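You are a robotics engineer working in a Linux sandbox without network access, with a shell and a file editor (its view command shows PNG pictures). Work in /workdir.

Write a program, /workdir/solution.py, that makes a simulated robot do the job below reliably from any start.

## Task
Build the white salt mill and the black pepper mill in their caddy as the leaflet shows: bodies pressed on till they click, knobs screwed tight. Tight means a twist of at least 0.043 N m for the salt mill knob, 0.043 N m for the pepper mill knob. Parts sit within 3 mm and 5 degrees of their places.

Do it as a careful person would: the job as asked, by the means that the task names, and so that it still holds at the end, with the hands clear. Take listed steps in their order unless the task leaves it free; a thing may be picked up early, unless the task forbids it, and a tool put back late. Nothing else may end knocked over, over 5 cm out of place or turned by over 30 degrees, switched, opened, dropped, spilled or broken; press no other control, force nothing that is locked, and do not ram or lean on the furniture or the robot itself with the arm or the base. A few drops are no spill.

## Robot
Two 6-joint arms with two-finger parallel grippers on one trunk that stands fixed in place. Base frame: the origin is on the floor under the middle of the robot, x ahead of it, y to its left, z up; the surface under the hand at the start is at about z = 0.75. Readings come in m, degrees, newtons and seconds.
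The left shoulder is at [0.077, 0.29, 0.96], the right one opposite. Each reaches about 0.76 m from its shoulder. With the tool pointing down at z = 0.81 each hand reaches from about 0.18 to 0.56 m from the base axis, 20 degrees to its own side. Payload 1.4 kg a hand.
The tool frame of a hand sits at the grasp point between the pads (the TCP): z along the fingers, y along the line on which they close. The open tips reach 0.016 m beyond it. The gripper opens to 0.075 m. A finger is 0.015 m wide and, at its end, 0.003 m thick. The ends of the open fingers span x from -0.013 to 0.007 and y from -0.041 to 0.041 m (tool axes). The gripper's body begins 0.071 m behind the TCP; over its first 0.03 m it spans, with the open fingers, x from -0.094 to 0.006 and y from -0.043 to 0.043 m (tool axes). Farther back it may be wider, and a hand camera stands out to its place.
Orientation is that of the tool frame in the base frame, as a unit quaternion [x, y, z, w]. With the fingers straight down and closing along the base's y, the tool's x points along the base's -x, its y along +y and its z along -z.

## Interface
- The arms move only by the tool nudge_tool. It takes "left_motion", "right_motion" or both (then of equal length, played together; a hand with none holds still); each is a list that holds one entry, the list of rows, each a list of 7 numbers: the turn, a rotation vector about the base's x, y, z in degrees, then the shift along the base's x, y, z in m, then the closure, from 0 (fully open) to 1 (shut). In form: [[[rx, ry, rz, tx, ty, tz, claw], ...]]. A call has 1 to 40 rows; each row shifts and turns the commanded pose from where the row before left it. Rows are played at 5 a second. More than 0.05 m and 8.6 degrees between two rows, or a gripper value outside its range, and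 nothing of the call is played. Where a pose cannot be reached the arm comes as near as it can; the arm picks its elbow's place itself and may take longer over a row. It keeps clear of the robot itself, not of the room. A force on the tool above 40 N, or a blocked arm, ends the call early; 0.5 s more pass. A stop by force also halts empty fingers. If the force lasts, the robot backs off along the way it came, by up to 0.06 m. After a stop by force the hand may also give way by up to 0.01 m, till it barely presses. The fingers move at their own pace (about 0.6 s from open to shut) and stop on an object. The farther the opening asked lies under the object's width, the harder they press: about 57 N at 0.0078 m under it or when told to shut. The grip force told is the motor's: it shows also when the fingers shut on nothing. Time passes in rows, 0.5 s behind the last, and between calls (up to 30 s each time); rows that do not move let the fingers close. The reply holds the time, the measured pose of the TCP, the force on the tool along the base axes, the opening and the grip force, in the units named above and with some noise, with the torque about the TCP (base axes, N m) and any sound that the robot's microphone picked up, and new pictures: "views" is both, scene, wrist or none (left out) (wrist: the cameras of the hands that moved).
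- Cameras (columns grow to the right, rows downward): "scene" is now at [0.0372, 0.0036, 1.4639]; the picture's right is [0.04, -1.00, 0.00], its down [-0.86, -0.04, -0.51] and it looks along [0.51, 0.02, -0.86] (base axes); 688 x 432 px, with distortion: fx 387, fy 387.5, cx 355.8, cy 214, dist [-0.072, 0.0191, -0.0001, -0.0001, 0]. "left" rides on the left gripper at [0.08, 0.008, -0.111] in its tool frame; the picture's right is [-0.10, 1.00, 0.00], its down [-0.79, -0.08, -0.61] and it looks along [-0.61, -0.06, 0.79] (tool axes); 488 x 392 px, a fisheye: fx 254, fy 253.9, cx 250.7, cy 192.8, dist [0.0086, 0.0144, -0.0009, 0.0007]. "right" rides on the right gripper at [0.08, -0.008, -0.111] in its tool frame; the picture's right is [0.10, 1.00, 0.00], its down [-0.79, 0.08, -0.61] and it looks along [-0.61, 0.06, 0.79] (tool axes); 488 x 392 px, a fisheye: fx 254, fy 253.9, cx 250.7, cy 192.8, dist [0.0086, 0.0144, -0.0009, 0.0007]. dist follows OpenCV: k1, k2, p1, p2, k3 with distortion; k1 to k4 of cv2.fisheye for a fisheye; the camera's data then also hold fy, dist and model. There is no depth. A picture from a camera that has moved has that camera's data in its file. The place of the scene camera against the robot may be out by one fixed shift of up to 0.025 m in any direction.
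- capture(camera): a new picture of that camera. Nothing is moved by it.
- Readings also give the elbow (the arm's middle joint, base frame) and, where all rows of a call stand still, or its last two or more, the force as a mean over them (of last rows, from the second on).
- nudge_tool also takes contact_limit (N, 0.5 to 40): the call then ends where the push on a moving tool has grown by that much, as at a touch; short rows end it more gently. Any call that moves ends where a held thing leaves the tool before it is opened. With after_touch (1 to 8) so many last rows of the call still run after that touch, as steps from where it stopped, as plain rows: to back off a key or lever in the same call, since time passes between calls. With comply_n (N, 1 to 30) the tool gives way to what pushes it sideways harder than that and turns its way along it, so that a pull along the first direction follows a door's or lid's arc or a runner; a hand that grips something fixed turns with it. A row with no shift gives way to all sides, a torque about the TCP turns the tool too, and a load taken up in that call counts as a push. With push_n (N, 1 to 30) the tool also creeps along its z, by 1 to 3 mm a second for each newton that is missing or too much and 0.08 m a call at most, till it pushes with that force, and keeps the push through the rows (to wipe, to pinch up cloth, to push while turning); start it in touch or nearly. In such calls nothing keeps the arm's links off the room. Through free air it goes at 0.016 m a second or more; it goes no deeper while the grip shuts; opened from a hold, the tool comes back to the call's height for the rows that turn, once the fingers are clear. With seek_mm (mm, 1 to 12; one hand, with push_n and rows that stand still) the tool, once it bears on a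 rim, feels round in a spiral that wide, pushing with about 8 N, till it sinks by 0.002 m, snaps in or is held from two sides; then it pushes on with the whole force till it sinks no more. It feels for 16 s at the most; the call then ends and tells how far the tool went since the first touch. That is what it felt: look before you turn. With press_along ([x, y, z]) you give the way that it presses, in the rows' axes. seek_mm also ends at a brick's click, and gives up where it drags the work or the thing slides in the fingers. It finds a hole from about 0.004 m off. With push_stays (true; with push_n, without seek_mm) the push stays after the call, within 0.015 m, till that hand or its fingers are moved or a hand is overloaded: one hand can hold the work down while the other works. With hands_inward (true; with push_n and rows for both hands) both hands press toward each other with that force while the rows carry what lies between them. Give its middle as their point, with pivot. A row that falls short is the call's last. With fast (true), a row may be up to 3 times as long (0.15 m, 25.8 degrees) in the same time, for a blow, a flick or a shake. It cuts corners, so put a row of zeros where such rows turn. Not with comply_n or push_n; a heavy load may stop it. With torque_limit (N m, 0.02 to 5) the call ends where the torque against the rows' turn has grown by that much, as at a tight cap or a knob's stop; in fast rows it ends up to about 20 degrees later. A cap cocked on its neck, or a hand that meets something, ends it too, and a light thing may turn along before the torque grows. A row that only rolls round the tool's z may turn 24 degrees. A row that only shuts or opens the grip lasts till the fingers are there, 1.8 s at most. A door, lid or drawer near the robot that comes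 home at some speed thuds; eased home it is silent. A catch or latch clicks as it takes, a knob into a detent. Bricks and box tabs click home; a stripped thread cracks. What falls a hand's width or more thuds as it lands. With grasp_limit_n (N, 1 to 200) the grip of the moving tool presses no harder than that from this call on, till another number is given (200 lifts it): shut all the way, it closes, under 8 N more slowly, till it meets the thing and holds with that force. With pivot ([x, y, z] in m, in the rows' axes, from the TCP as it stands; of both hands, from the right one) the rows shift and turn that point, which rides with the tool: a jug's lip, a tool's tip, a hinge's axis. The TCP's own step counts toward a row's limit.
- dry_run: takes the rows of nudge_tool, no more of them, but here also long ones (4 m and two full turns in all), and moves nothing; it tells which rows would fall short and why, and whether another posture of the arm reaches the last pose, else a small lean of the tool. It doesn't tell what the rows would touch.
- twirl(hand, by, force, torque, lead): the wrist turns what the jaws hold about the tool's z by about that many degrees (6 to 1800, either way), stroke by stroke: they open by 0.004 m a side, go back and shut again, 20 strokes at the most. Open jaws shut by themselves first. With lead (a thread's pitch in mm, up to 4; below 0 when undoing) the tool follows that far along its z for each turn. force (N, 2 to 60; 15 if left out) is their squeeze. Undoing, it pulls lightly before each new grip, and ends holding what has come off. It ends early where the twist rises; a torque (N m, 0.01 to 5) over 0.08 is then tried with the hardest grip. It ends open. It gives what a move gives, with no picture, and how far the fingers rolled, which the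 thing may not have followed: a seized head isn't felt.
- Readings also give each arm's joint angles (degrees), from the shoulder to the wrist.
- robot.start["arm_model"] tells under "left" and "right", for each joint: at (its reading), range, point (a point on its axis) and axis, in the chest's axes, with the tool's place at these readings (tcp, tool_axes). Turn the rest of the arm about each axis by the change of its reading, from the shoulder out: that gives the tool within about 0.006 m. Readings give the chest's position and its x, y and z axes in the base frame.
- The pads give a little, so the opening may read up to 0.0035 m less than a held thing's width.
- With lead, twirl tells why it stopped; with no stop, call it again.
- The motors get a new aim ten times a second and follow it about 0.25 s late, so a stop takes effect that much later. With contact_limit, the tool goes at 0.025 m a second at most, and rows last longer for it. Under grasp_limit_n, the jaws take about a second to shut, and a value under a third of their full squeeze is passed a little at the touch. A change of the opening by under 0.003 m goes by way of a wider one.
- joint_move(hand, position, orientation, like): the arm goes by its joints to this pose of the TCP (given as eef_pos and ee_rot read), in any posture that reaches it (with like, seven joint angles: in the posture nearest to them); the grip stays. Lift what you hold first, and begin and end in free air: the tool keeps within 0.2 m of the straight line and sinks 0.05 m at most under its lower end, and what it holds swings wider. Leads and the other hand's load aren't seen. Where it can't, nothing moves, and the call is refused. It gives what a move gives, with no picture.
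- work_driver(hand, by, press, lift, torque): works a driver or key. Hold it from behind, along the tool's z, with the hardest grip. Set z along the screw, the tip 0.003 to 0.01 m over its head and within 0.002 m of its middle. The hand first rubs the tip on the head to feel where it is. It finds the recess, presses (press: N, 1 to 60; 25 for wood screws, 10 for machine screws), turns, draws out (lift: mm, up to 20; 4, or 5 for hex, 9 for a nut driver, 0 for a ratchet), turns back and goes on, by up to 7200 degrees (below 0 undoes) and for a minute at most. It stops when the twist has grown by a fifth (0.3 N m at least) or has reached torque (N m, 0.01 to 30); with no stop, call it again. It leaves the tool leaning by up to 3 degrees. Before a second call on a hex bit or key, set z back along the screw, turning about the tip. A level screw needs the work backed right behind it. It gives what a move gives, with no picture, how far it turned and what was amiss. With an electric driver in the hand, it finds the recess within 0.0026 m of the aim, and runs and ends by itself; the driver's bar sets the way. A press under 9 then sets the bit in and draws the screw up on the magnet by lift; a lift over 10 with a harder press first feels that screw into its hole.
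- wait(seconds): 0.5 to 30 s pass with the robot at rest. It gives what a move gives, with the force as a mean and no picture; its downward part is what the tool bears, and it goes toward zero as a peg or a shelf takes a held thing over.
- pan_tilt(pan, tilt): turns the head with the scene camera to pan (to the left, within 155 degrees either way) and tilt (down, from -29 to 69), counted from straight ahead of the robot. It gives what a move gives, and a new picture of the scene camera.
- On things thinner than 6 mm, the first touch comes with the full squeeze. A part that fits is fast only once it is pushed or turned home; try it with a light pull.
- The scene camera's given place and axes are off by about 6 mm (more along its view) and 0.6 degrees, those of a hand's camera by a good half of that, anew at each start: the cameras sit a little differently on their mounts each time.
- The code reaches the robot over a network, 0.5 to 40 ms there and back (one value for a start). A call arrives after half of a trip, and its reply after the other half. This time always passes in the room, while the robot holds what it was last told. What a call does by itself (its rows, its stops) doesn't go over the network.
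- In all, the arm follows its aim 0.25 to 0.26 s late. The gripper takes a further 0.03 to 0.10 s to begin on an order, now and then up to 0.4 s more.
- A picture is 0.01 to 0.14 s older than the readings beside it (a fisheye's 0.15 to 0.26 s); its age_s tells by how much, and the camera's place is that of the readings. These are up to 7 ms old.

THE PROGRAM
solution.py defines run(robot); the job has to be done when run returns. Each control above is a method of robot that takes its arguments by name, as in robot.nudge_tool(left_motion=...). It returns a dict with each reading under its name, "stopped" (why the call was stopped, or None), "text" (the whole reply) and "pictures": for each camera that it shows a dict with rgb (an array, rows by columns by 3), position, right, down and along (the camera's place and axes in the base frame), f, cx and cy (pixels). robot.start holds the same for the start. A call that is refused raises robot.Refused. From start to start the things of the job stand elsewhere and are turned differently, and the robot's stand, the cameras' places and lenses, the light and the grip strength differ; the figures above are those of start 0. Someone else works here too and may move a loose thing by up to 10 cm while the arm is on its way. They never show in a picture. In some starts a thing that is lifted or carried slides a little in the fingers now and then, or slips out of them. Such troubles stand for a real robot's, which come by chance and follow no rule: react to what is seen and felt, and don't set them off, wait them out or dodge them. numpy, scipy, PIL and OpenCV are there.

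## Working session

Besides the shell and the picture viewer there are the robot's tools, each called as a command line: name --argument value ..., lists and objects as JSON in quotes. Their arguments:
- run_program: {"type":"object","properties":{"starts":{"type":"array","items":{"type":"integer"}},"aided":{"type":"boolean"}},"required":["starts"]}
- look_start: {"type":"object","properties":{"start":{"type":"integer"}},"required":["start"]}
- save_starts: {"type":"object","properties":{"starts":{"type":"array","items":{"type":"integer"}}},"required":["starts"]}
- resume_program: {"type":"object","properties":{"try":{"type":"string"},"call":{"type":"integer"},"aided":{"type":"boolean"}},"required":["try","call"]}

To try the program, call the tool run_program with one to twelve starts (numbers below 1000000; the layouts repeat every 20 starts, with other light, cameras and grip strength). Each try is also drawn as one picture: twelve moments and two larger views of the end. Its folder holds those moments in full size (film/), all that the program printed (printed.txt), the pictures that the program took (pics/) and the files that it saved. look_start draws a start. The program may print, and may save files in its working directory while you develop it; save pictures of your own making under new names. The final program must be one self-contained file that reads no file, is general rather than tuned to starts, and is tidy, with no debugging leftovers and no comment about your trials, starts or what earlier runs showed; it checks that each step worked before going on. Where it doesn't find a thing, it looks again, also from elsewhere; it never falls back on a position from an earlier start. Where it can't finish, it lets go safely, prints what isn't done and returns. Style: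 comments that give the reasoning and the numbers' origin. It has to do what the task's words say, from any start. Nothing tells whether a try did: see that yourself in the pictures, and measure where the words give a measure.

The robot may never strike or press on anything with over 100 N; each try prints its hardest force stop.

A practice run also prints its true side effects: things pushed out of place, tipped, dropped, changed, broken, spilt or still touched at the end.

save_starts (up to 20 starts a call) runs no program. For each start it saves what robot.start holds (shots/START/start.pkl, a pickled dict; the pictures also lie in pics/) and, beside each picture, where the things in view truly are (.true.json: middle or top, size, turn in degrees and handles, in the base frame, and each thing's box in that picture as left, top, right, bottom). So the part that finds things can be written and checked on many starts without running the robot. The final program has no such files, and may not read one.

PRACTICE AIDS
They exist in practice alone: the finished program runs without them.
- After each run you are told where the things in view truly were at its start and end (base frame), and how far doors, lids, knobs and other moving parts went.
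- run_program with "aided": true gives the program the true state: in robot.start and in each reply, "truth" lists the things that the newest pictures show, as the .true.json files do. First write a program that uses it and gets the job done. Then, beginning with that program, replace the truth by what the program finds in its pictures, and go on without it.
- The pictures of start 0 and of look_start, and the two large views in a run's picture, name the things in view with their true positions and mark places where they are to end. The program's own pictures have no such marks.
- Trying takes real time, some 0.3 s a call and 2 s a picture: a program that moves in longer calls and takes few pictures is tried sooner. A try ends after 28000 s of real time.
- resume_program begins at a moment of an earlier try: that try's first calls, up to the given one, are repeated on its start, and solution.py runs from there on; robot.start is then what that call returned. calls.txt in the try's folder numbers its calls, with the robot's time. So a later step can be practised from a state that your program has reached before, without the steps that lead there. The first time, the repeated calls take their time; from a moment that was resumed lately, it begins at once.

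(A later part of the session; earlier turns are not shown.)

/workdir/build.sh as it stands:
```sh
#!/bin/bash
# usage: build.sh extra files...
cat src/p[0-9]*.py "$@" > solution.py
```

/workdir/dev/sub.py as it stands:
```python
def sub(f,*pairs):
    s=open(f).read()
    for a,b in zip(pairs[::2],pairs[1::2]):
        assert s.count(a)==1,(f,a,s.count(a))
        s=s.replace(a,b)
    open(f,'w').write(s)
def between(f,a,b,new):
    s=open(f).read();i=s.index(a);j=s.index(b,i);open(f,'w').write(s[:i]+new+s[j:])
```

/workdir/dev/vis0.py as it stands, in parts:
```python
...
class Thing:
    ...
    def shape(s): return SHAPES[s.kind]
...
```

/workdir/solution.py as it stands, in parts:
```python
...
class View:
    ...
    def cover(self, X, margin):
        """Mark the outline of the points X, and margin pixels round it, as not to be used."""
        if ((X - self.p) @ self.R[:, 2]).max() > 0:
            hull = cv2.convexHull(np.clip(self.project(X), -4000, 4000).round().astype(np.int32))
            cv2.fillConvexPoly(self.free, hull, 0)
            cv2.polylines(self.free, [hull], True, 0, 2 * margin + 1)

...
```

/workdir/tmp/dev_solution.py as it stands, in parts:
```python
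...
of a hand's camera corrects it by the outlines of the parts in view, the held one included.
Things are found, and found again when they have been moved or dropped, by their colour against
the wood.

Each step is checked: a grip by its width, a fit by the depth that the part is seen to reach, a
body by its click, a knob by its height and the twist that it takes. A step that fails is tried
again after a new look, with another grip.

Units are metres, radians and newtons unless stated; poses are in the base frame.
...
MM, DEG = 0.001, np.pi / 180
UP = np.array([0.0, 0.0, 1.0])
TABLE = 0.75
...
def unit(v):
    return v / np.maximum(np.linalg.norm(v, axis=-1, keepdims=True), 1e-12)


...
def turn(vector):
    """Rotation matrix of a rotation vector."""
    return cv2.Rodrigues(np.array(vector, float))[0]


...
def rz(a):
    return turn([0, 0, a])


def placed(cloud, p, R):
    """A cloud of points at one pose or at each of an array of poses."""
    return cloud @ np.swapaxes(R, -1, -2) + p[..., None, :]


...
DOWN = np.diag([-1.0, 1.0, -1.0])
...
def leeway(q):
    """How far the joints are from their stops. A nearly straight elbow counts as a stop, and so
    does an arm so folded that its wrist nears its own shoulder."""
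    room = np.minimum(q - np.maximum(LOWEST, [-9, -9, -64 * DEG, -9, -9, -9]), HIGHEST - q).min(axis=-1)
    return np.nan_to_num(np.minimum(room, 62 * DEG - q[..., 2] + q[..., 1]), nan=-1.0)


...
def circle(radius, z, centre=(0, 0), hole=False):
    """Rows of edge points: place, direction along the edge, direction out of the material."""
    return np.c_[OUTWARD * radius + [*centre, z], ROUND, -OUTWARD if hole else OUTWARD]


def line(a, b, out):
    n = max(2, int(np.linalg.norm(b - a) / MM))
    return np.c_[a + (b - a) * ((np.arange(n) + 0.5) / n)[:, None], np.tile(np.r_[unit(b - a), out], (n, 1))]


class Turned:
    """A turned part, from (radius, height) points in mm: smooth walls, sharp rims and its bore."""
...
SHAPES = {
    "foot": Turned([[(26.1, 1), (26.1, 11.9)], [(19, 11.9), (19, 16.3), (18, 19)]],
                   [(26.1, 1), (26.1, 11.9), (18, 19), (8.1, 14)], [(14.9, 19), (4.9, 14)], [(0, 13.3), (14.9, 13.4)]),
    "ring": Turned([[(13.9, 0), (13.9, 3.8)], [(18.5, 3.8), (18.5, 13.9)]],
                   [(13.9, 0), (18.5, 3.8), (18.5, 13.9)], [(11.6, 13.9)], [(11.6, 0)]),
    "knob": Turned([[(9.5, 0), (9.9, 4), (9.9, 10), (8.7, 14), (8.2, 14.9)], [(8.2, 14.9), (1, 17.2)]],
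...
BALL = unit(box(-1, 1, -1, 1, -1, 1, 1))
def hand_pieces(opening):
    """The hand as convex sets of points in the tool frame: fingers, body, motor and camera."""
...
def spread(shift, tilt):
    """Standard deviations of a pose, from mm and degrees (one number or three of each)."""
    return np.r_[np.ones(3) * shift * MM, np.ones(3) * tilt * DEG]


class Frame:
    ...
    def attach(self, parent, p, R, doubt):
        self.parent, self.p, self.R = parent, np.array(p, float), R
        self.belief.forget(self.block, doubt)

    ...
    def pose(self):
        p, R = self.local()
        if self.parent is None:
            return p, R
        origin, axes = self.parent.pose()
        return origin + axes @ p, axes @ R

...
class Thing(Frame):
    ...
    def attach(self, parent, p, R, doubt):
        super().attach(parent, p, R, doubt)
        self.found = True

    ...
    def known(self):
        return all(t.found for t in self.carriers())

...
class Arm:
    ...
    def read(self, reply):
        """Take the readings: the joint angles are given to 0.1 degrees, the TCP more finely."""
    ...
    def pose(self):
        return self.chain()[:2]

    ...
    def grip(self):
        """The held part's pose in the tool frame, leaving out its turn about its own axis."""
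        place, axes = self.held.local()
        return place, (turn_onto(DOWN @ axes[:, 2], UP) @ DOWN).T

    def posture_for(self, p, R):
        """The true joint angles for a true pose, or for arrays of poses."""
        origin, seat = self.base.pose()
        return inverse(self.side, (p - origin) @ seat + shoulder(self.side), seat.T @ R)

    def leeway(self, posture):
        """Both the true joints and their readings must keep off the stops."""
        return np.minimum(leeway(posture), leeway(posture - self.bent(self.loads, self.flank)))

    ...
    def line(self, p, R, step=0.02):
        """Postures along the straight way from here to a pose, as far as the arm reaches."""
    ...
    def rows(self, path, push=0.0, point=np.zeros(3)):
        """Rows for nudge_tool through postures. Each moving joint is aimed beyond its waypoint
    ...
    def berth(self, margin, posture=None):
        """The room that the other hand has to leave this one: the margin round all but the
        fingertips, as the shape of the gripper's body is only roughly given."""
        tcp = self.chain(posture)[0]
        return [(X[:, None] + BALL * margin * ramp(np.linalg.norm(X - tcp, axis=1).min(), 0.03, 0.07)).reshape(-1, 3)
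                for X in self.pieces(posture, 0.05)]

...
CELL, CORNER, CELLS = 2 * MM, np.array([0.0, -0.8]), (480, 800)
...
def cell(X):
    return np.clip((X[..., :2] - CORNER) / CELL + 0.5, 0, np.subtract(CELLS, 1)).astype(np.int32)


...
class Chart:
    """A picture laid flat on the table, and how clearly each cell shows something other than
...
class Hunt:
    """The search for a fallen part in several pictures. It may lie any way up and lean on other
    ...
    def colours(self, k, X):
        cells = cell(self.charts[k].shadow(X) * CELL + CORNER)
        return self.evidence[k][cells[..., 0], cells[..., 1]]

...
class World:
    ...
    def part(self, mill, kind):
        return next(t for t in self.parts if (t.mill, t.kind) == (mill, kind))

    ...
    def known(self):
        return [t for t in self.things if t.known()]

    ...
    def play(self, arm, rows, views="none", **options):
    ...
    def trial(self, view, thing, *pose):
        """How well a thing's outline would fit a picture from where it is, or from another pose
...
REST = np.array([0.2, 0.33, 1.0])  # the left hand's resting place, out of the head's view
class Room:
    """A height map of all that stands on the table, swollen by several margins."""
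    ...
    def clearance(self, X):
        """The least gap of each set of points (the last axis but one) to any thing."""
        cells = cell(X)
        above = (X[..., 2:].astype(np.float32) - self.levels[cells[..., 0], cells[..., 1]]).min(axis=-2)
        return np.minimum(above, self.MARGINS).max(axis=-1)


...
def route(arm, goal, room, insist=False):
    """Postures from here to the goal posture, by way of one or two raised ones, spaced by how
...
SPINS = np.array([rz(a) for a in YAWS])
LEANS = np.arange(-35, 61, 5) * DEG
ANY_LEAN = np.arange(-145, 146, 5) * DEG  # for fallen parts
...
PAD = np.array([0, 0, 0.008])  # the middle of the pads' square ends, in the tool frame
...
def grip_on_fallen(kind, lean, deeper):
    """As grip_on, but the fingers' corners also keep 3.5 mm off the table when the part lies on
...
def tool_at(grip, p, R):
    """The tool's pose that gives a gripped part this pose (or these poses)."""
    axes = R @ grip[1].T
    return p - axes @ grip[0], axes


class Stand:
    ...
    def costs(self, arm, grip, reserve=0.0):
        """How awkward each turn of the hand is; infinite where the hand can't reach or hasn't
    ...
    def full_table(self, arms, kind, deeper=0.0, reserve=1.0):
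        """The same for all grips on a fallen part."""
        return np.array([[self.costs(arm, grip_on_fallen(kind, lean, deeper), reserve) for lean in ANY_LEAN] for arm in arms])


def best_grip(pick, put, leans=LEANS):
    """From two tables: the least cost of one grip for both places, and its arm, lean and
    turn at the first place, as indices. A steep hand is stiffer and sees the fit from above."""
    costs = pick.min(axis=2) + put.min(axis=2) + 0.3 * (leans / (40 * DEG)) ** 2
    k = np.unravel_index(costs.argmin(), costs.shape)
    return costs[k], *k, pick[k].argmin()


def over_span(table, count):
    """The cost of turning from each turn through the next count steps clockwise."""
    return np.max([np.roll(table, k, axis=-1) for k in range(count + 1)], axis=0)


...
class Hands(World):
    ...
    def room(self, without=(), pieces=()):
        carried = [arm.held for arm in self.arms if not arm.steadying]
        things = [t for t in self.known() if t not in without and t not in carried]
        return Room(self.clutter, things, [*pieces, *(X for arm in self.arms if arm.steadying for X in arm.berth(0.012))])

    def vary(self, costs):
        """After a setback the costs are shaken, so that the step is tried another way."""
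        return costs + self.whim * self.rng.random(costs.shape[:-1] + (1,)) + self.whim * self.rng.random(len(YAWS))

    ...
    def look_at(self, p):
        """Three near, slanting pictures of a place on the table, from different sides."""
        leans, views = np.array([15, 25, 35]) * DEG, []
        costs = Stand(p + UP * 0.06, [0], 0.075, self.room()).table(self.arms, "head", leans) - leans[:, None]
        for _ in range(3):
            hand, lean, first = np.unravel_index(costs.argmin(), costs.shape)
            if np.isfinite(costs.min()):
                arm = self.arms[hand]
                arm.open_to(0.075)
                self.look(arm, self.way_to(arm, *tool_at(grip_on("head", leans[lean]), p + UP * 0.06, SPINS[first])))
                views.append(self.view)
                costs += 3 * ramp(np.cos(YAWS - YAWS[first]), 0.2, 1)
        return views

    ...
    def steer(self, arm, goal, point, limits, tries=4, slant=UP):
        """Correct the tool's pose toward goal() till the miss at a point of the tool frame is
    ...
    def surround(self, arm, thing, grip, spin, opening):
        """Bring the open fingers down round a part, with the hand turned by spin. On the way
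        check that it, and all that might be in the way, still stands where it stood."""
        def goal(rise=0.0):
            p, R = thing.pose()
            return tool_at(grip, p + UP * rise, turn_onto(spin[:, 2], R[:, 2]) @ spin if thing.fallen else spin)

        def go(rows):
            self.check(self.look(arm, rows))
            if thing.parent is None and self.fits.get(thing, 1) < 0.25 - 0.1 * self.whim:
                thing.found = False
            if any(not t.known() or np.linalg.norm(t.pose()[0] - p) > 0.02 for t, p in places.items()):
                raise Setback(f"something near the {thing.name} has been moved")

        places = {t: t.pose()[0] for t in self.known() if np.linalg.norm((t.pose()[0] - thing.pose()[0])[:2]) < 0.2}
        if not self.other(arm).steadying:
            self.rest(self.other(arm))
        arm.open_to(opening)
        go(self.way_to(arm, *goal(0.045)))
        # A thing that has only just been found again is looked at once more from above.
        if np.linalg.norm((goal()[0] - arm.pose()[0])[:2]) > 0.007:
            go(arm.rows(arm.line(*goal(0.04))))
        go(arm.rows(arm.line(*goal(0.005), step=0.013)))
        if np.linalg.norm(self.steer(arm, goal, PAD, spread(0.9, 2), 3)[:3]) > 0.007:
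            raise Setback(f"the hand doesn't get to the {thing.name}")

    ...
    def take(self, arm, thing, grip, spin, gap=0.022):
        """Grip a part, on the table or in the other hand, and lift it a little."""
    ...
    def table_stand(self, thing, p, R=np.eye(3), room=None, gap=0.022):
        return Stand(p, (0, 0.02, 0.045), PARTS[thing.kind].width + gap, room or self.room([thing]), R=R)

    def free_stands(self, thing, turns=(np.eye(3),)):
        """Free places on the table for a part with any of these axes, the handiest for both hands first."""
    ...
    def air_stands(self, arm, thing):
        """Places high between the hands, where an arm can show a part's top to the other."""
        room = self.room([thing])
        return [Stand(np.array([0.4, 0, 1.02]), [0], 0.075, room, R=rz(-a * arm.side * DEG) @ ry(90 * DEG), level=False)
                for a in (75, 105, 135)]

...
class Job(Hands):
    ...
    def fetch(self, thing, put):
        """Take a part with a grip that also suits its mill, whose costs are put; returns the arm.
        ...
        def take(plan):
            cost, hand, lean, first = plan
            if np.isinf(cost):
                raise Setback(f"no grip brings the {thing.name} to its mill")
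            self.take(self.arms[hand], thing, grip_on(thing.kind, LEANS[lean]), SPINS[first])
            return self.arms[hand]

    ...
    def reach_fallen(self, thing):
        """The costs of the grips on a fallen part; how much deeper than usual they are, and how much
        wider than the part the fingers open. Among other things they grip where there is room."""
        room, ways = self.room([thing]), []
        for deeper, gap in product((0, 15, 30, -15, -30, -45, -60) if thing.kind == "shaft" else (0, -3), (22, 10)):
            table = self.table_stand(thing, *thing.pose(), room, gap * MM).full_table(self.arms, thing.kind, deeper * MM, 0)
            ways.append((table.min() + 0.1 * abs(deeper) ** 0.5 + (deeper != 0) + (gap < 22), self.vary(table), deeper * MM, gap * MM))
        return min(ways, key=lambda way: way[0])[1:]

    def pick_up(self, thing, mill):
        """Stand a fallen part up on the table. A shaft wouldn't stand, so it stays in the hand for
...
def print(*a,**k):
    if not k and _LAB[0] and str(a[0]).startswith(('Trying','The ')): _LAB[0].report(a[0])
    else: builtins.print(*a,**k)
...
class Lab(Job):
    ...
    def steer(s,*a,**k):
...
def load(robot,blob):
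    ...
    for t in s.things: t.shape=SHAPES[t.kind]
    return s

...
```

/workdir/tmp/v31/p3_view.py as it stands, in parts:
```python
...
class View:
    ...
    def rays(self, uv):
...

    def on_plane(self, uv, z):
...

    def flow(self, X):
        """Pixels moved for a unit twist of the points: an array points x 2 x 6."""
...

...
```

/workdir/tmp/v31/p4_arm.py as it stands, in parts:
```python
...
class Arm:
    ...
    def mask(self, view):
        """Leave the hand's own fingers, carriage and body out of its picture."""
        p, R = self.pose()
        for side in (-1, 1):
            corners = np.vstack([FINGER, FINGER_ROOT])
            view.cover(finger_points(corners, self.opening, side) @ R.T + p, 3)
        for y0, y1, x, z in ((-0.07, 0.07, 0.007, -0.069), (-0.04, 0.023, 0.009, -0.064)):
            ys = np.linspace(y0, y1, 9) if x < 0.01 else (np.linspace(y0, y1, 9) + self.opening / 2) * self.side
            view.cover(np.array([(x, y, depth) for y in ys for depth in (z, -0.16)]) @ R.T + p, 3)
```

```bash
cd /workdir; export OMP_NUM_THREADS=1; ls runs/033_start133/*.pkl; grep -n "SETBACK\|LAY\|DROP" runs/033_start133/log.txt | tail -20 | cut -c1-200; cat dev/lib.py | head -40; cat dev/mock2.py | head -80
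```

```text
runs/033_start133/log.pkl
runs/033_start133/scenes.pkl
runs/033_start133/shots.pkl
runs/033_start133/state_143.pkl
runs/033_start133/state_185.pkl
runs/033_start133/state_205.pkl
runs/033_start133/state_224.pkl
runs/033_start133/state_256.pkl
runs/033_start133/state_301.pkl
runs/033_start133/state_322.pkl
runs/033_start133/state_392.pkl
runs/033_start133/state_54.pkl
runs/033_start133/state_76.pkl
runs/033_start133/state_91.pkl
485:DROP salt body row 6 z 136
487:SETBACK 263 Trying to fit the salt body: dropped on purpose.
522:LAY 277 salt body [427.3  72.4 795.2] tilt 3 az -138 | true (0, -211.0, 0) [7.3 0.4 1.2]
530:LAY 281 salt body [426.2  71.6 793.8] tilt 0 az 13 | true (0, -211.0, 0) [ 6.2 -0.4 -0.2]
599:DROP salt head row 3 z 152
601:SETBACK 329 Trying to fit the salt head: dropped on purpose.
636:LAY 343 salt head [668.1 220.3 766.4] tilt 167 az 57 | true (0, -108.0, 0) [ 9.1 -2.7 -0.6]
644:LAY 347 salt head [666.8 223.2 767.5] tilt 0 az 92 | true (0, -108.0, 0) [7.8 0.2 0.5]
705:DROP pepper head row 10 z 217
707:SETBACK 400 Trying to fit the pepper head: dropped on purpose.
741:LAY 414 pepper head [731.5  12.  766.9] tilt 1 az 22 | true (0, -55.0, 0) [ 4.5 -2.  -0.1]
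744:SETBACK 414 Trying to fit the pepper head: no grip brings the pepper head to its mill.
808:LAY 436 pepper head [731.5  12.4 765.7] tilt 1 az 27 | true (0, -55.0, 0) [ 4.5 -1.6 -1.3]
811:SETBACK 436 Trying to fit the pepper head: no grip brings the pepper head to its mill.
875:LAY 458 pepper head [730.1  13.4 766.2] tilt 0 az 38 | true (0, -55.0, 0) [ 3.1 -0.6 -0.8]
878:SETBACK 458 Trying to fit the pepper head: no grip brings the pepper head to its mill.
942:LAY 480 pepper head [730.4  13.1 765.5] tilt 1 az 21 | true (0, -55.0, 0) [ 3.4 -0.9 -1.5]
945:SETBACK 480 Trying to fit the pepper head: no grip brings the pepper head to its mill.
1009:LAY 502 pepper head [731.4  12.6 765.6] tilt 0 az 23 | true (0, -55.0, 0) [ 4.4 -1.4 -1.4]
1012:SETBACK 502 Trying to fit the pepper head: no grip brings the pepper head to its mill.
# loads the sources into this namespace, with dev helpers
import glob,pickle,time,sys,os
for _f in sorted(glob.glob('/workdir/src/p[0-9]*.py')): exec(compile(open(_f).read(),_f,'exec'))
np.set_printoptions(precision=2,suppress=True,linewidth=200)
def draw(view,things,solids,scale=2,mask=True):
    im=cv2.resize(view.rgb[...,::-1],None,fx=scale,fy=scale,interpolation=cv2.INTER_CUBIC)
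    for t in things:
        p,R=t.pose()
        for q in view.project(outline(view,t.shape,p,R,solids,gap=max(.5,4/scale))[0]@R.T+p):
            x,y=np.round((q+.5)*scale-.5).astype(int);im[y,x]=(0,255,0)
    if mask:
        m=cv2.resize(view.free,None,fx=scale,fy=scale,interpolation=cv2.INTER_NEAREST);im[cv2.morphologyEx(m,cv2.MORPH_GRADIENT,np.ones((2,2)))>0]=(255,0,255)
    return im
def grid(ims,c):
    ims=list(ims)+[ims[0]*0]*(-len(ims)%c)
    return np.vstack([np.hstack(ims[i:i+c]) for i in range(0,len(ims),c)])
class Fixed:
    def __init__(s,p,R,kind=None): s.pp=(p,R);s.shape=SHAPES.get(kind)
    def pose(s): return s.pp
def shot_view(sh):
    v=View(sh['pic'],Fixed(*sh['cam']));v.free=sh['free'];return v
def shot_things(sh): return {n:Fixed(*p,n.split()[-1]) for n,p in sh['things'].items()}
def shot_image(sh,scale=2,overlay=True):
    v=shot_view(sh);T=shot_things(sh).values()
    im=draw(v,T if overlay else [],[(t.shape,*t.pose()) for t in T],scale,mask=overlay);cv2.putText(im,str(sh['call']),(10,30),0,1,(0,255,255),2);return im
@lru_cache(40)
def pic_files(run):
    L=pickle.load(open(run+'/log.pkl','rb'));out={}
    for h in SIDE:
        files=sorted(glob.glob(f'{run}/pics/*_{h}.png'),key=lambda f:int(os.path.basename(f).split('_')[0]))[1:]
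        calls=[k for k,r in enumerate(L) if k and r['args'].get('views')=='wrist' and h+'_motion' in r['args']]
        assert len(files)==len(calls),(len(files),len(calls))
        out.update({(k,h):f for k,f in zip(calls,files)})
    return out
class Shots(dict):
    def __init__(s,run):
        s.run=glob.glob(f'/workdir/runs/{run}*')[0];s.update({sh['call']:sh for sh in pickle.load(open(s.run+'/shots.pkl','rb'))})
    def full(s,call):
        sh=dict(s[call])
        if sh['pic']['rgb'] is None:
# kinematics-only dry run: python3 dev/mock.py START...   (uses solution.py built with dev/lab.py)
import sys,pickle,json,glob,os
src=open('/workdir/tmp/dev_solution.py').read();os.makedirs('/tmp/mock',exist_ok=True);os.chdir('/tmp/mock');exec(compile(src,'/workdir/tmp/dev_solution.py','exec'))
class Mock:
    class Refused(Exception): pass
    def __init__(s,st):
        s.A=pickle.load(open(glob.glob(f'/workdir/runs/02[12]_start{st}/all.pkl')[0],'rb'));s.start=s.A[0];s.k=0;s.t=0;s.width=0;s.live=False
    def go_live(s):
        s.live=True;r=s.A[s.k]
        s.pose={h:[np.array(r[h+'_eef_pos']),Rotation.from_quat(r[h+'_ee_rot']).as_matrix()] for h in SIDE};s.w={h:.075 for h in SIDE}
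    def reply(s):
        if not s.live: s.k+=1;return s.A[s.k]
        r=dict(stopped=None,text='heard: snap',time=round(s.t,1),pictures={})
        for h,(p,R) in s.pose.items():
            q=inverse(SIDE[h],p,R);assert leeway(q)>-6*DEG,('reach',h,p,q/DEG)
            a=q/DEG*[-SIDE[h],1,1,1,SIDE[h],SIDE[h]]+[0,0,90,90,90,0]
            r.update({h+'_eef_pos':p,h+'_ee_rot':Rotation.from_matrix(R).as_quat(),h+'_joint angles':np.insert(a,2,0),h+'_grip_width':s.w[h],h+'_grasp_force':60*(s.w[h]==s.width),h+'_force':[0,0,0],h+'_moment':[0,0,.1*(s.w[h]==s.width)]})
        return r
    def nudge_tool(s,left_motion=None,right_motion=None,pivot=None,**k):
        for h,m in(('left',left_motion),('right',right_motion)):
            if m:
                assert 1<=len(m[0])<=40;s.t+=.5+.2*len(m[0])
                for row in m[0]:
                    assert np.linalg.norm(row[:3])<=8.6 and np.linalg.norm(row[3:6])<=.05 and 0<=row[6]<=1
                    s.pose[h][0]=s.pose[h][0]+row[3:6];s.pose[h][1]=turn(np.array(row[:3])*DEG)@s.pose[h][1]
                    if any(row[:6]) or row[6]<1 or 'grasp_limit_n' in k: s.w[h]=.075*(1-row[6]) if row[6]<1 else s.width
        return s.reply()
    def __getattr__(s,n): return lambda **k:s.reply()
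class M(Lab):
    def see(s,a):
        if not s.robot.live: return World.see(s,a)
        s.fits={};return {}
    def check(s,*a,**k):
        if not s.robot.live: super().check(*a,**k)
    def overview(s):
        if not s.robot.live: super().overview()
    def shut(s,a,t,*x,**k): s.robot.width=PARTS[t.kind].width;super().shut(a,t,*x,**k)
    def mark(s,n): say('MARK',n,s.calls,s.reply['time'])
    def yaws(s,m): return ''
    def note(s,r): pass
    def fetch(s,t,put):
        pick=s.table_stand(t,t.pose()[0]).table(s.arms,t.kind);c=best_grip(pick,put);s.costs.append('%s%s:%.1f'%(t.mill[0],t.kind[:2],c[0]))
        return super().fetch(t,put)
    def put_down(s,*a): s.costs.append('DOWN');super().put_down(*a)
    def start_strokes(s,arm,knob,stroke): s.costs.append('%s%d'%(arm.name[0].upper(),stroke[2]*7.5));super().start_strokes(arm,knob,stroke)
def one(st):
    global _out
    _out=open(f'log{st}.txt','w');R=Mock(st);s=M(R);s.costs=[];t0=time.process_time()
    s.call('x');s.call('x');s.overview()
    looks=''
    for a in s.arms:
        for place,heading,lean in LOOKOUTS:
            p=np.array(place)*[1,a.side,1];x,y,_=p-shoulder(a.side);q=a.posture_for(p,attitude(np.arctan2(y,x)+heading*a.side*DEG,lean*DEG))
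            looks+='R' if not a.leeway(q)>0 else '.' if route(a,q,s.room()) is not None else 'X'
        looks+=' '
    f=f'state{st}.pkl'
    if os.path.exists(f) and '-f' not in sys.argv:
        s=pickle.load(open(f,'rb'));_LAB[0]=s;[setattr(a,'barred',[]) for a in s.arms];s.robot=R;s.log=[];s.shots=[];s.scenes=[];R.k=len(R.A)-1;s.reply=R.A[-1]
        for t in s.things: t.shape=SHAPES[t.kind]
    else:
        while R.k<len(R.A)-1:
            r=s.call('x')
            for a in s.arms:
                if a.name in r.get('pictures',{}): s.check(s.see(a),always=True)
        _reg();pickle.dump(s,open(f,'wb'))
    R.go_live();s.ready=True
    for a in s.arms: a.aim=a.read_pose;a.FRICTION=a.BY_LOAD=a.HANG=np.zeros(6);a.resting=False
    try: s.build();s.finish()
    except Exception: print(traceback.format_exc())
    print(st,looks,s.calls,'t%.0f cpu%.0f'%(R.t,time.process_time()-t0),' '.join(s.costs),[x[0] for x in s.left_to_do()][:1],flush=True)
for st in sys.argv[1:]:
    if st[0]!='-': one(int(st))
```

```bash
cd /workdir; export OMP_NUM_THREADS=1; mkdir -p /tmp/mock; cat src/p[0-9]*.py dev/lab.py > tmp/dev_solution.py; cat > dev/edge.py <<'E'
import sys,pickle,os
src=open('/workdir/tmp/dev_solution.py').read();os.chdir('/tmp/mock');exec(compile(src,'/workdir/tmp/dev_solution.py','exec'))
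class U(pickle.Unpickler):
    def find_class(s,m,n):
        return globals()[n] if n in globals() and isinstance(globals()[n],type) and not m.startswith('numpy') else super().find_class(m,n)
s=U(open('/workdir/runs/033_start133/state_392.pkl','rb')).load()
for t in s.things: t.shape=SHAPES[t.kind]
h=s.part('pepper','head');h.attach(None,[.731,.0125,TABLE],np.eye(3),spread(1,0))
for name,room in(('all',s.room([h])),('noclutter',Room(s.clutter*0,[t for t in s.known() if t is not h]))):
  for gap in(.022,.01):
    st=s.table_stand(h,h.pose()[0],room=room,gap=gap)
    for res in(1,0):
        T=st.full_table(s.arms,'head',0,res);print(name,gap,res,T.min(),[(a,int(round(ANY_LEAN[l]/DEG))) for a,l in np.argwhere(np.isfinite(T.min(2)))])
im=np.uint8(np.clip((s.room([h]).levels[...,0]-TABLE)/.2,0,1)*255);im=cv2.cvtColor(im,cv2.COLOR_GRAY2BGR);c=cell(h.pose()[0]);cv2.circle(im,(int(c[1]),int(c[0])),12,(0,0,255),1)
cv2.imwrite('/workdir/tmp/a.png',im[::-1,::-1])
E
python3 dev/edge.py
```

```text
all 0.022 1 inf []
all 0.022 0 inf []
all 0.01 1 inf []
all 0.01 0 inf []
noclutter 0.022 1 inf []
noclutter 0.022 0 inf []
noclutter 0.01 1 inf []
noclutter 0.01 0 inf []
```

View /workdir/tmp/a.png

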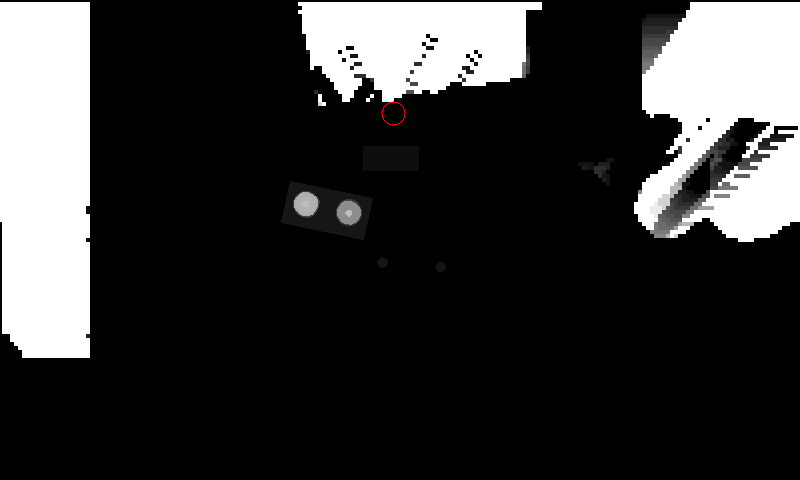

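```bash
cd /workdir; awk 'length > 120 {print FILENAME": "FNR": "length": "$0}' src/*.py; cat dev/sub.py
```

```text
src/p2_shapes.py: 91: 127:             rows += [line(a + low, b + low, unit(a + b)), line(a + top, b + top, unit(a + b)), line(a + low, a + top, unit(a))]
src/p2_shapes.py: 118: 122:     "body": Turned([[(26, 0), (26, 10), (25, 18), (22.65, 27), (21.1, 36), (20.2, 50), (21, 63), (23.1, 76), (23.1, 88)]],
src/p2_shapes.py: 120: 130:     "shaft": Turned([[(3.6, 0), (3.6, 10)], [(11.2, 10.1), (6.6, 23.8)], [(2.95, 23.8), (2.95, 122)], [(2.3, 122), (2.3, 133.7)]],
src/p4_arm.py: 196: 123:         middles = np.vstack([np.linspace(a, b, 4, endpoint=False) for a, b in zip(points[1:4], points[2:5])] + [points[4]])
src/p4_arm.py: 198: 132:         return [placed(X, p, R) for X in hand_pieces(opening or self.opening)] + [np.vstack(pair) for pair in zip(balls, balls[1:])]
src/p5_find.py: 157: 122:         self.alone = cv2.distanceTransform(bare, cv2.DIST_L2, 3) * CELL > np.hypot(shape.radius, shape.height / 2) + 0.003
src/p5_find.py: 191: 127:                 total[seen] += edges * lengths[aspect] + 0.6 * self.colours(k, placed(X * [0.6, 0.6, 0.9], *pose)).mean(axis=1)
src/p5_find.py: 196: 129:         return total / count - 2 * np.abs(gap) - 20 * np.maximum(np.maximum(-gap, gap * alone) - 0.002, 0) - 0.4 * aslant * alone
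src/p6_world.py: 9: 123: TONES = {"salt": (-0.1, 2), "pepper": (-4, -0.15), "spring": (-0.6, 0.2), "salt knob": (0.1, 2), "pepper knob": (-4, -0.6),
src/p6_world.py: 83: 124:                 thing.found, thing.fallen, arm.held, why = False, True, None, f"the {thing.name} slipped out of the fingers"
src/p6_world.py: 149: 128:         if not (twin.found and twin.parent) and self.trial(view, twin, *here) > max(0.6, self.trial(view, thing, *here) + 0.12):
src/p6_world.py: 169: 122:             if thing.kind in ("foot", "head") and thing.parent is None and thing.found and not thing.fallen and fit < 0.5:
src/p7_plan.py: 139: 127:         spare = np.min([arm.leeway(postures), *(np.abs(postures - q).max(axis=-1) - 8 * DEG for q in arm.barred)], axis=(0, 1))
src/p7_plan.py: 163: 126:         return np.array([[self.costs(arm, grip_on_fallen(kind, lean, deeper), reserve) for lean in ANY_LEAN] for arm in arms])
src/p8_hands.py: 18: 122:         return Room(self.clutter, things, [*pieces, *(X for arm in self.arms if arm.steadying for X in arm.berth(0.012))])
src/p8_hands.py: 46: 122:             self.play(arm, arm.rows(route(arm, arm.posture_for(REST * [1, arm.side, 1], DOWN), self.room(), insist=True)))
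src/p8_hands.py: 86: 124:             hunt = Hunt([Chart(view) for view in views], thing.shape, [t for t in self.known() if t is not thing], self.rng)
src/p8_hands.py: 226: 122:         return [self.table_stand(thing, p, R, room) for p, R in poses if room.clearance(placed(shape.cloud, p, R)) > 0.01]
src/p8_hands.py: 257: 130:                 table = self.vary(self.table_stand(thing, stand.p, stand.R, self.room([thing], berth)).table([taker], thing.kind))
src/p9_job.py: 86: 124:             table = self.table_stand(thing, *thing.pose(), room, gap * MM).full_table(self.arms, thing.kind, deeper * MM, 0)
src/p9_job.py: 87: 135:             ways.append((table.min() + 0.1 * abs(deeper) ** 0.5 + (deeper != 0) + (gap < 22), self.vary(table), deeper * MM, gap * MM))
src/p9_job.py: 102: 121:             ends = {stand: table(stand) for stand in ([mill] if thing.kind == "shaft" else self.free_stands(thing)[::2])}
src/p9_job.py: 106: 134:                 air = np.vstack([np.min([table(stand, [arm]) for stand in self.air_stands(arm, thing)], axis=0) for arm in self.arms])
src/p9_job.py: 112: 123:                     plans.append((cost + min(best_grip(between, put, ANY_LEAN)[0] for put in ends.values()), *plan, stand))
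src/p9_job.py: 117: 122:             self.take(arm, thing, grip_on_fallen(thing.kind, ANY_LEAN[lean], deeper), thing.pose()[1] @ SPINS[first], gap)
src/p9_job.py: 136: 129:             arm = self.pick_up(thing, stand) or self.fetch(thing, over_span(self.vary(stand.table(self.arms, thing.kind)), span))
src/p9_job.py: 166: 127:         path = [arm.posture_for(*tool_at(arm.grip(), centre + radius * way, turn(np.cross(way, UP) * tilt) @ rz(self.heading)))
src/p9_job.py: 341: 124:                     merit = min(stroke[2], 10) - 2 * costs.min() - abs(LEANS[stroke[0]]) / (20 * DEG) - 50 * (not stroke[2])
def sub(f,*pairs):
    s=open(f).read()
    for a,b in zip(pairs[::2],pairs[1::2]):
        assert s.count(a)==1,(f,a,s.count(a))
        s=s.replace(a,b)
    open(f,'w').write(s)
def between(f,a,b,new):
    s=open(f).read();i=s.index(a);j=s.index(b,i);open(f,'w').write(s[:i]+new+s[j:])
```

```bash
cd /workdir; mkdir -p tmp/v33; cp src/*.py tmp/v33/; cat > /tmp/ed.py <<'E'
exec(open('/workdir/dev/sub.py').read())
S='/workdir/src/'
sub(S+'p1_kin.py',
'''Things are found, and found again when they have been moved or dropped, by their colour against
the wood.

Each step is checked: a grip by its width, a fit by the depth that the part is seen to reach, a
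body by its click, a knob by its height and the twist that it takes. A step that fails is tried
again after a new look, with another grip.
''','''Things are found, and found again when they have been moved, by their colour against the wood.

Each step is checked: a grip by its width, a fit by the depth that the part is seen to reach, a
body by its click, a knob by its height and the twist that it takes. A step that fails is tried
again after a new look, with another grip. A part that has slipped out of the fingers is looked
for from several sides and stood up again, if need be by passing it from hand to hand.
''')
sub(S+'p2_shapes.py',
'''            rows += [line(a + low, b + low, unit(a + b)), line(a + top, b + top, unit(a + b)), line(a + low, a + top, unit(a))]
''','''            rows += [line(a + z, b + z, unit(a + b)) for z in (low, top)] + [line(a + low, a + top, unit(a))]
''',
'''    "body": Turned([[(26, 0), (26, 10), (25, 18), (22.65, 27), (21.1, 36), (20.2, 50), (21, 63), (23.1, 76), (23.1, 88)]],
                   [(26, 0), (23.1, 88)], [(14.65, 88)], [(14.65, 0)]),
    "shaft": Turned([[(3.6, 0), (3.6, 10)], [(11.2, 10.1), (6.6, 23.8)], [(2.95, 23.8), (2.95, 122)], [(2.3, 122), (2.3, 133.7)]],
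                    [(11.2, 10.1), (6.6, 23.8), (2.3, 133.7)]),
''','''    "body": Turned([[(26, 0), (26, 10), (25, 18), (22.65, 27), (21.1, 36), (20.2, 50), (21, 63), (23.1, 76),
                     (23.1, 88)]], [(26, 0), (23.1, 88)], [(14.65, 88)], [(14.65, 0)]),
    "shaft": Turned([[(3.6, 0), (3.6, 10)], [(11.2, 10.1), (6.6, 23.8)], [(2.95, 23.8), (2.95, 122)],
                     [(2.3, 122), (2.3, 133.7)]], [(11.2, 10.1), (6.6, 23.8), (2.3, 133.7)]),
''')
sub(S+'p4_arm.py',
'''        middles = np.vstack([np.linspace(a, b, 4, endpoint=False) for a, b in zip(points[1:4], points[2:5])] + [points[4]])
        balls = middles[:, None] + 0.047 * BALL
        return [placed(X, p, R) for X in hand_pieces(opening or self.opening)] + [np.vstack(pair) for pair in zip(balls, balls[1:])]
''','''        links = [np.linspace(a, b, 4, endpoint=False) for a, b in zip(points[1:4], points[2:5])]
        balls = np.vstack([*links, points[4]])[:, None] + 0.047 * BALL
        hand = [placed(X, p, R) for X in hand_pieces(opening or self.opening)]
        return hand + [np.vstack(pair) for pair in zip(balls, balls[1:])]
''')
sub(S+'p5_find.py',
'''        self.alone = cv2.distanceTransform(bare, cv2.DIST_L2, 3) * CELL > np.hypot(shape.radius, shape.height / 2) + 0.003
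''','''        reach = np.hypot(shape.radius, shape.height / 2) + 0.003
        self.alone = cv2.distanceTransform(bare, cv2.DIST_L2, 3) * CELL > reach
''',
'''                total[seen] += edges * lengths[aspect] + 0.6 * self.colours(k, placed(X * [0.6, 0.6, 0.9], *pose)).mean(axis=1)
''','''                inner = self.colours(k, placed(X * [0.6, 0.6, 0.9], *pose)).mean(axis=1)
                total[seen] += edges * lengths[aspect] + 0.6 * inner
''',
'''        return total / count - 2 * np.abs(gap) - 20 * np.maximum(np.maximum(-gap, gap * alone) - 0.002, 0) - 0.4 * aslant * alone
''','''        unheld = np.maximum(np.maximum(-gap, gap * alone) - 0.002, 0)
        return total / count - 2 * np.abs(gap) - 20 * unheld - 0.4 * aslant * alone
''')
sub(S+'p6_world.py',
'''TONES = {"salt": (-0.1, 2), "pepper": (-4, -0.15), "spring": (-0.6, 0.2), "salt knob": (0.1, 2), "pepper knob": (-4, -0.6),
         "caddy": (-0.9, 0.6), "holder": (-0.75, 0.15)}
''','''TONES = {"salt": (-0.1, 2), "pepper": (-4, -0.15), "salt knob": (0.1, 2), "pepper knob": (-4, -0.6),
         "spring": (-0.6, 0.2), "caddy": (-0.9, 0.6), "holder": (-0.75, 0.15)}
''',
'''                thing.found, thing.fallen, arm.held, why = False, True, None, f"the {thing.name} slipped out of the fingers"
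''','''                thing.found, thing.fallen, arm.held = False, True, None
                why = f"the {thing.name} slipped out of the fingers"
''',
'''        if not (twin.found and twin.parent) and self.trial(view, twin, *here) > max(0.6, self.trial(view, thing, *here) + 0.12):
''','''        loose = not (twin.found and twin.parent)
        if loose and self.trial(view, twin, *here) > max(0.6, self.trial(view, thing, *here) + 0.12):
''',
'''            if thing.kind in ("foot", "head") and thing.parent is None and thing.found and not thing.fallen and fit < 0.5:
''','''            standing = thing.parent is None and thing.found and not thing.fallen
            if thing.kind in ("foot", "head") and standing and fit < 0.5:
''')
sub(S+'p7_plan.py',
'''        spare = np.min([arm.leeway(postures), *(np.abs(postures - q).max(axis=-1) - 8 * DEG for q in arm.barred)], axis=(0, 1))
''','''        barred = [np.abs(postures - q).max(axis=-1) - 8 * DEG for q in arm.barred]
        spare = np.min([arm.leeway(postures), *barred], axis=(0, 1))
''',
'''        return np.array([[self.costs(arm, grip_on_fallen(kind, lean, deeper), reserve) for lean in ANY_LEAN] for arm in arms])
''','''        grips = [grip_on_fallen(kind, lean, deeper) for lean in ANY_LEAN]
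        return np.array([[self.costs(arm, grip, reserve) for grip in grips] for arm in arms])
''')
sub(S+'p8_hands.py',
'''        return Room(self.clutter, things, [*pieces, *(X for arm in self.arms if arm.steadying for X in arm.berth(0.012))])
''','''        hands = [X for arm in self.arms if arm.steadying for X in arm.berth(0.012)]
        return Room(self.clutter, things, [*pieces, *hands])
''',
'''            self.play(arm, arm.rows(route(arm, arm.posture_for(REST * [1, arm.side, 1], DOWN), self.room(), insist=True)))
''','''            goal = arm.posture_for(REST * [1, arm.side, 1], DOWN)
            self.play(arm, arm.rows(route(arm, goal, self.room(), insist=True)))
''',
'''            hunt = Hunt([Chart(view) for view in views], thing.shape, [t for t in self.known() if t is not thing], self.rng)
''','''            others = [t for t in self.known() if t is not thing]
            hunt = Hunt([Chart(view) for view in views], thing.shape, others, self.rng)
''',
'''        return [self.table_stand(thing, p, R, room) for p, R in poses if room.clearance(placed(shape.cloud, p, R)) > 0.01]
''','''        return [self.table_stand(thing, *pose, room) for pose in poses
                if room.clearance(placed(shape.cloud, *pose)) > 0.01]
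''',
'''                table = self.vary(self.table_stand(thing, stand.p, stand.R, self.room([thing], berth)).table([taker], thing.kind))
''','''                beside = self.table_stand(thing, stand.p, stand.R, self.room([thing], berth))
                table = self.vary(beside.table([taker], thing.kind))
''',
'''self.steer(arm, goal, PAD, spread(0.9, 2), 3)[:3])''','''self.steer(arm, goal, PAD, spread(0.9, 2))[:3])''')
sub(S+'p9_job.py',
'''        for deeper, gap in product((0, 15, 30, -15, -30, -45, -60) if thing.kind == "shaft" else (0, -3), (22, 10)):
            table = self.table_stand(thing, *thing.pose(), room, gap * MM).full_table(self.arms, thing.kind, deeper * MM, 0)
            ways.append((table.min() + 0.1 * abs(deeper) ** 0.5 + (deeper != 0) + (gap < 22), self.vary(table), deeper * MM, gap * MM))
''','''        for deeper, gap in product((0, 15, 30, -15, -30, -45, -60) if thing.kind == "shaft" else (0, -3), (22, 10)):
            stand = self.table_stand(thing, *thing.pose(), room, gap * MM)
            table = stand.full_table(self.arms, thing.kind, deeper * MM, 0)
            unusual = 0.1 * abs(deeper) ** 0.5 + (deeper != 0) + (gap < 22)
            ways.append((table.min() + unusual, self.vary(table), deeper * MM, gap * MM))
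''',
'''            ends = {stand: table(stand) for stand in ([mill] if thing.kind == "shaft" else self.free_stands(thing)[::2])}
''','''            stands = [mill] if thing.kind == "shaft" else self.free_stands(thing)[::2]
            ends = {stand: table(stand) for stand in stands}
''',
'''                air = np.vstack([np.min([table(stand, [arm]) for stand in self.air_stands(arm, thing)], axis=0) for arm in self.arms])
''','''                air = np.vstack([np.min([table(stand, [arm]) for stand in self.air_stands(arm, thing)], axis=0)
                                 for arm in self.arms])
''',
'''                    plans.append((cost + min(best_grip(between, put, ANY_LEAN)[0] for put in ends.values()), *plan, stand))
''','''                    onward = min(best_grip(between, put, ANY_LEAN)[0] for put in ends.values())
                    plans.append((cost + onward, *plan, stand))
''',
'''            arm = self.arms[hand]
            self.take(arm, thing, grip_on_fallen(thing.kind, ANY_LEAN[lean], deeper), thing.pose()[1] @ SPINS[first], gap)
''','''            arm, grip = self.arms[hand], grip_on_fallen(thing.kind, ANY_LEAN[lean], deeper)
            self.take(arm, thing, grip, thing.pose()[1] @ SPINS[first], gap)
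''',
'''            arm = self.pick_up(thing, stand) or self.fetch(thing, over_span(self.vary(stand.table(self.arms, thing.kind)), span))
''','''            arm = (self.pick_up(thing, stand)
                   or self.fetch(thing, over_span(self.vary(stand.table(self.arms, thing.kind)), span)))
''',
'''        path = [arm.posture_for(*tool_at(arm.grip(), centre + radius * way, turn(np.cross(way, UP) * tilt) @ rz(self.heading)))
                for way in ways]
''','''        poses = [(centre + radius * way, turn(np.cross(way, UP) * tilt) @ rz(self.heading)) for way in ways]
        path = [arm.posture_for(*tool_at(arm.grip(), *pose)) for pose in poses]
''',
'''                    merit = min(stroke[2], 10) - 2 * costs.min() - abs(LEANS[stroke[0]]) / (20 * DEG) - 50 * (not stroke[2])
                    plans.append((merit, holder, grip, spin, stroke))
''','''                    merit = min(stroke[2], 10) - 2 * costs.min() - abs(LEANS[stroke[0]]) / (20 * DEG)
                    plans.append((merit - 50 * (not stroke[2]), holder, grip, spin, stroke))
''')
E
python3 /tmp/ed.py; awk 'length > 120 {print FILENAME": "FNR": "length}' src/*.py; export OMP_NUM_THREADS=1; cat src/p[0-9]*.py dev/lab.py > tmp/dev_solution.py; (python3 dev/mock2.py 100 101 102 > /tmp/m1.txt 2>&1 &  python3 dev/mock2.py 110 111 112 > /tmp/m2.txt 2>&1; wait); cat /tmp/m1.txt /tmp/m2.txt | cut -c1-250
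```

```text
The salt knob took a twist of 0.10 N m.
The pepper knob took a twist of 0.10 N m.
100 ......... .........  471 t1068 cpu27 sfo:0.0 pfo:0.0 ssh:0.2 psh:0.2 sri:0.5 pri:0.8 ssp:0.7 psp:1.2 sbo:0.1 pbo:0.1 she:0.1 phe:0.2 skn:0.1 pkn:0.1 R120 R142 R37 L45 []
The salt knob took a twist of 0.10 N m.
The pepper knob took a twist of 0.10 N m.
101 ......... ...XX....  428 t966 cpu27 sfo:0.0 pfo:0.0 ssh:0.4 psh:0.0 sri:0.6 pri:0.7 ssp:0.4 psp:0.5 sbo:0.2 pbo:0.0 she:0.4 phe:0.3 skn:0.2 pkn:0.0 R180 R180 R52 R45 []
The salt knob took a twist of 0.10 N m.
The pepper knob took a twist of 0.10 N m.
102 ......... .........  452 t1021 cpu25 sfo:0.5 pfo:0.0 ssh:0.2 psh:0.3 sri:0.7 pri:0.4 ssp:0.8 psp:1.1 sbo:0.2 pbo:0.1 she:0.2 phe:0.4 skn:0.1 pkn:0.0 R142 R150 R45 L37 []
The salt knob took a twist of 0.10 N m.
The pepper knob took a twist of 0.10 N m.
110 ......... .........  423 t968 cpu26 sfo:0.8 pfo:0.0 ssh:0.4 psh:0.3 sri:0.7 pri:0.4 ssp:0.5 psp:2.0 sbo:0.1 pbo:0.1 she:0.2 phe:0.7 skn:0.1 pkn:0.0 R180 R180 R45 L30 []
The salt knob took a twist of 0.10 N m.
The pepper knob took a twist of 0.10 N m.
111 ......... .........  436 t971 cpu26 sfo:0.0 pfo:0.0 ssh:0.3 psh:0.2 sri:2.8 pri:0.9 ssp:0.5 psp:0.8 sbo:0.1 pbo:0.0 she:0.4 phe:0.2 skn:0.9 pkn:0.0 R142 R180 R52 R52 []
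The salt knob took a twist of 0.10 N m.
The pepper knob took a twist of 0.10 N m.
112 ......... .........  469 t1063 cpu26 sfo:0.2 pfo:0.1 ssh:0.2 psh:0.2 sri:0.6 pri:0.7 ssp:0.6 psp:0.6 sbo:0.1 pbo:0.1 she:0.1 phe:0.2 skn:0.0 pkn:0.1 R127 R142 R37 L45 []
```

```bash
cd /workdir; cat > /tmp/ed.py <<'E'
exec(open('/workdir/dev/sub.py').read())
S='/workdir/src/'
sub(S+'p4_arm.py',
'''            ys = np.linspace(y0, y1, 9) if x < 0.01 else (np.linspace(y0, y1, 9) + self.opening / 2) * self.side
            view.cover(np.array([(x, y, depth) for y in ys for depth in (z, -0.16)]) @ R.T + p, 3)
''','''            block = np.array([(x, y, depth) for y in np.linspace(y0, y1, 9) for depth in (z, -0.16)])
            view.cover(placed(block, p, R), 3)
''')
E
python3 /tmp/ed.py; ./build.sh; python3 -c "
import ast,builtins,sys
src=open('solution.py').read();t=ast.parse(src)
names={n.id for n in ast.walk(t) if isinstance(n,ast.Name) and isinstance(n.ctx,ast.Load)}|{n.attr for n in ast.walk(t) if isinstance(n,ast.Attribute) and isinstance(n.ctx,ast.Load)}
for n in ast.walk(t):
    if isinstance(n,(ast.FunctionDef,ast.ClassDef)) and n.name not in names: print('unused',n.name)
    if isinstance(n,ast.Name) and isinstance(n.ctx,ast.Store) and n.id not in names: print('unused var',n.id,n.lineno)
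    if isinstance(n,ast.Attribute) and isinstance(n.ctx,ast.Store) and n.attr not in names: print('unused attr',n.attr,n.lineno)
stored={n.id for n in ast.walk(t) if isinstance(n,ast.Name) and isinstance(n.ctx,ast.Store)}|{n.name for n in ast.walk(t) if isinstance(n,(ast.FunctionDef,ast.ClassDef,ast.ExceptHandler))}|{a.arg for n in ast.walk(t) if isinstance(n,ast.arguments) for a in n.args+n.kwonlyargs+[x for x in(n.vararg,n.kwarg) if x]}|{(a.asname or a.name) for n in ast.walk(t) if isinstance(n,(ast.Import,ast.ImportFrom)) for a in n.names}
print({n.id for n in ast.walk(t) if isinstance(n,ast.Name)}-stored-set(dir(builtins)))
"; wc solution.py; mkdir -p tmp/v34; cp src/*.py solution.py tmp/v34/; df -h /workdir | tail -1
```

```text
unused on_plane
unused fit_foot
unused fit_shaft
unused fit_ring
unused fit_spring
unused fit_body
unused fit_head
unused fit_knob
unused var _ 2289
unused var _ 619
unused var _ 644
unused var _ 910
unused var _ 1618
unused var _ 1705
unused var _ 1940
unused var _ 2198
unused var _ 730
unused var _ 730
unused var _ 848
unused var _ 986
unused var _ 986
unused var _ 1646
unused var _ 1292
unused var _ 1607
unused var _ 1806
unused var _ 2295
unused var _ 1402
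unused var _ 1914
set()
  2296  15228 119231 solution.py
/dev/vda        252G  5.1G   77G   7% /
```

```bash
cd /workdir; python3 - <<'E'
exec(open('/workdir/dev/sub.py').read())
between('/workdir/src/p3_view.py','    def on_plane(','    def flow(','')
E
./build.sh; python3 -c "import solution"; cp src/*.py solution.py tmp/v34/; grep -n "def rays" -A8 solution.py; grep -c "\.rays(" solution.py
```

```text
464:    def rays(self, uv):
465-        undistort = cv2.fisheye.undistortPoints if self.fisheye else cv2.undistortPoints
466-        xy = undistort(np.array(uv, float).reshape(-1, 1, 2), self.K, self.dist).reshape(-1, 2)
467-        return unit(np.c_[xy, np.ones(len(xy))] @ self.R.T)
468-
469-    def flow(self, X):
470-        """Pixels moved for a unit twist of the points: an array points x 2 x 6."""
471-        uv = self.project(X)
472-        g = np.stack([self.project(X + step) - uv for step in np.eye(3) * 1e-5], axis=2) * 1e5
0
```

```bash
cd /workdir; python3 - <<'E'
exec(open('/workdir/dev/sub.py').read())
between('/workdir/src/p3_view.py','    def rays(','    def flow(','')
E
./build.sh; python3 -c "import solution"; cp src/*.py solution.py tmp/v34/; md5sum solution.py
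```

```text
89d7d13a68fa87f79a63694b86f18324  solution.py
```

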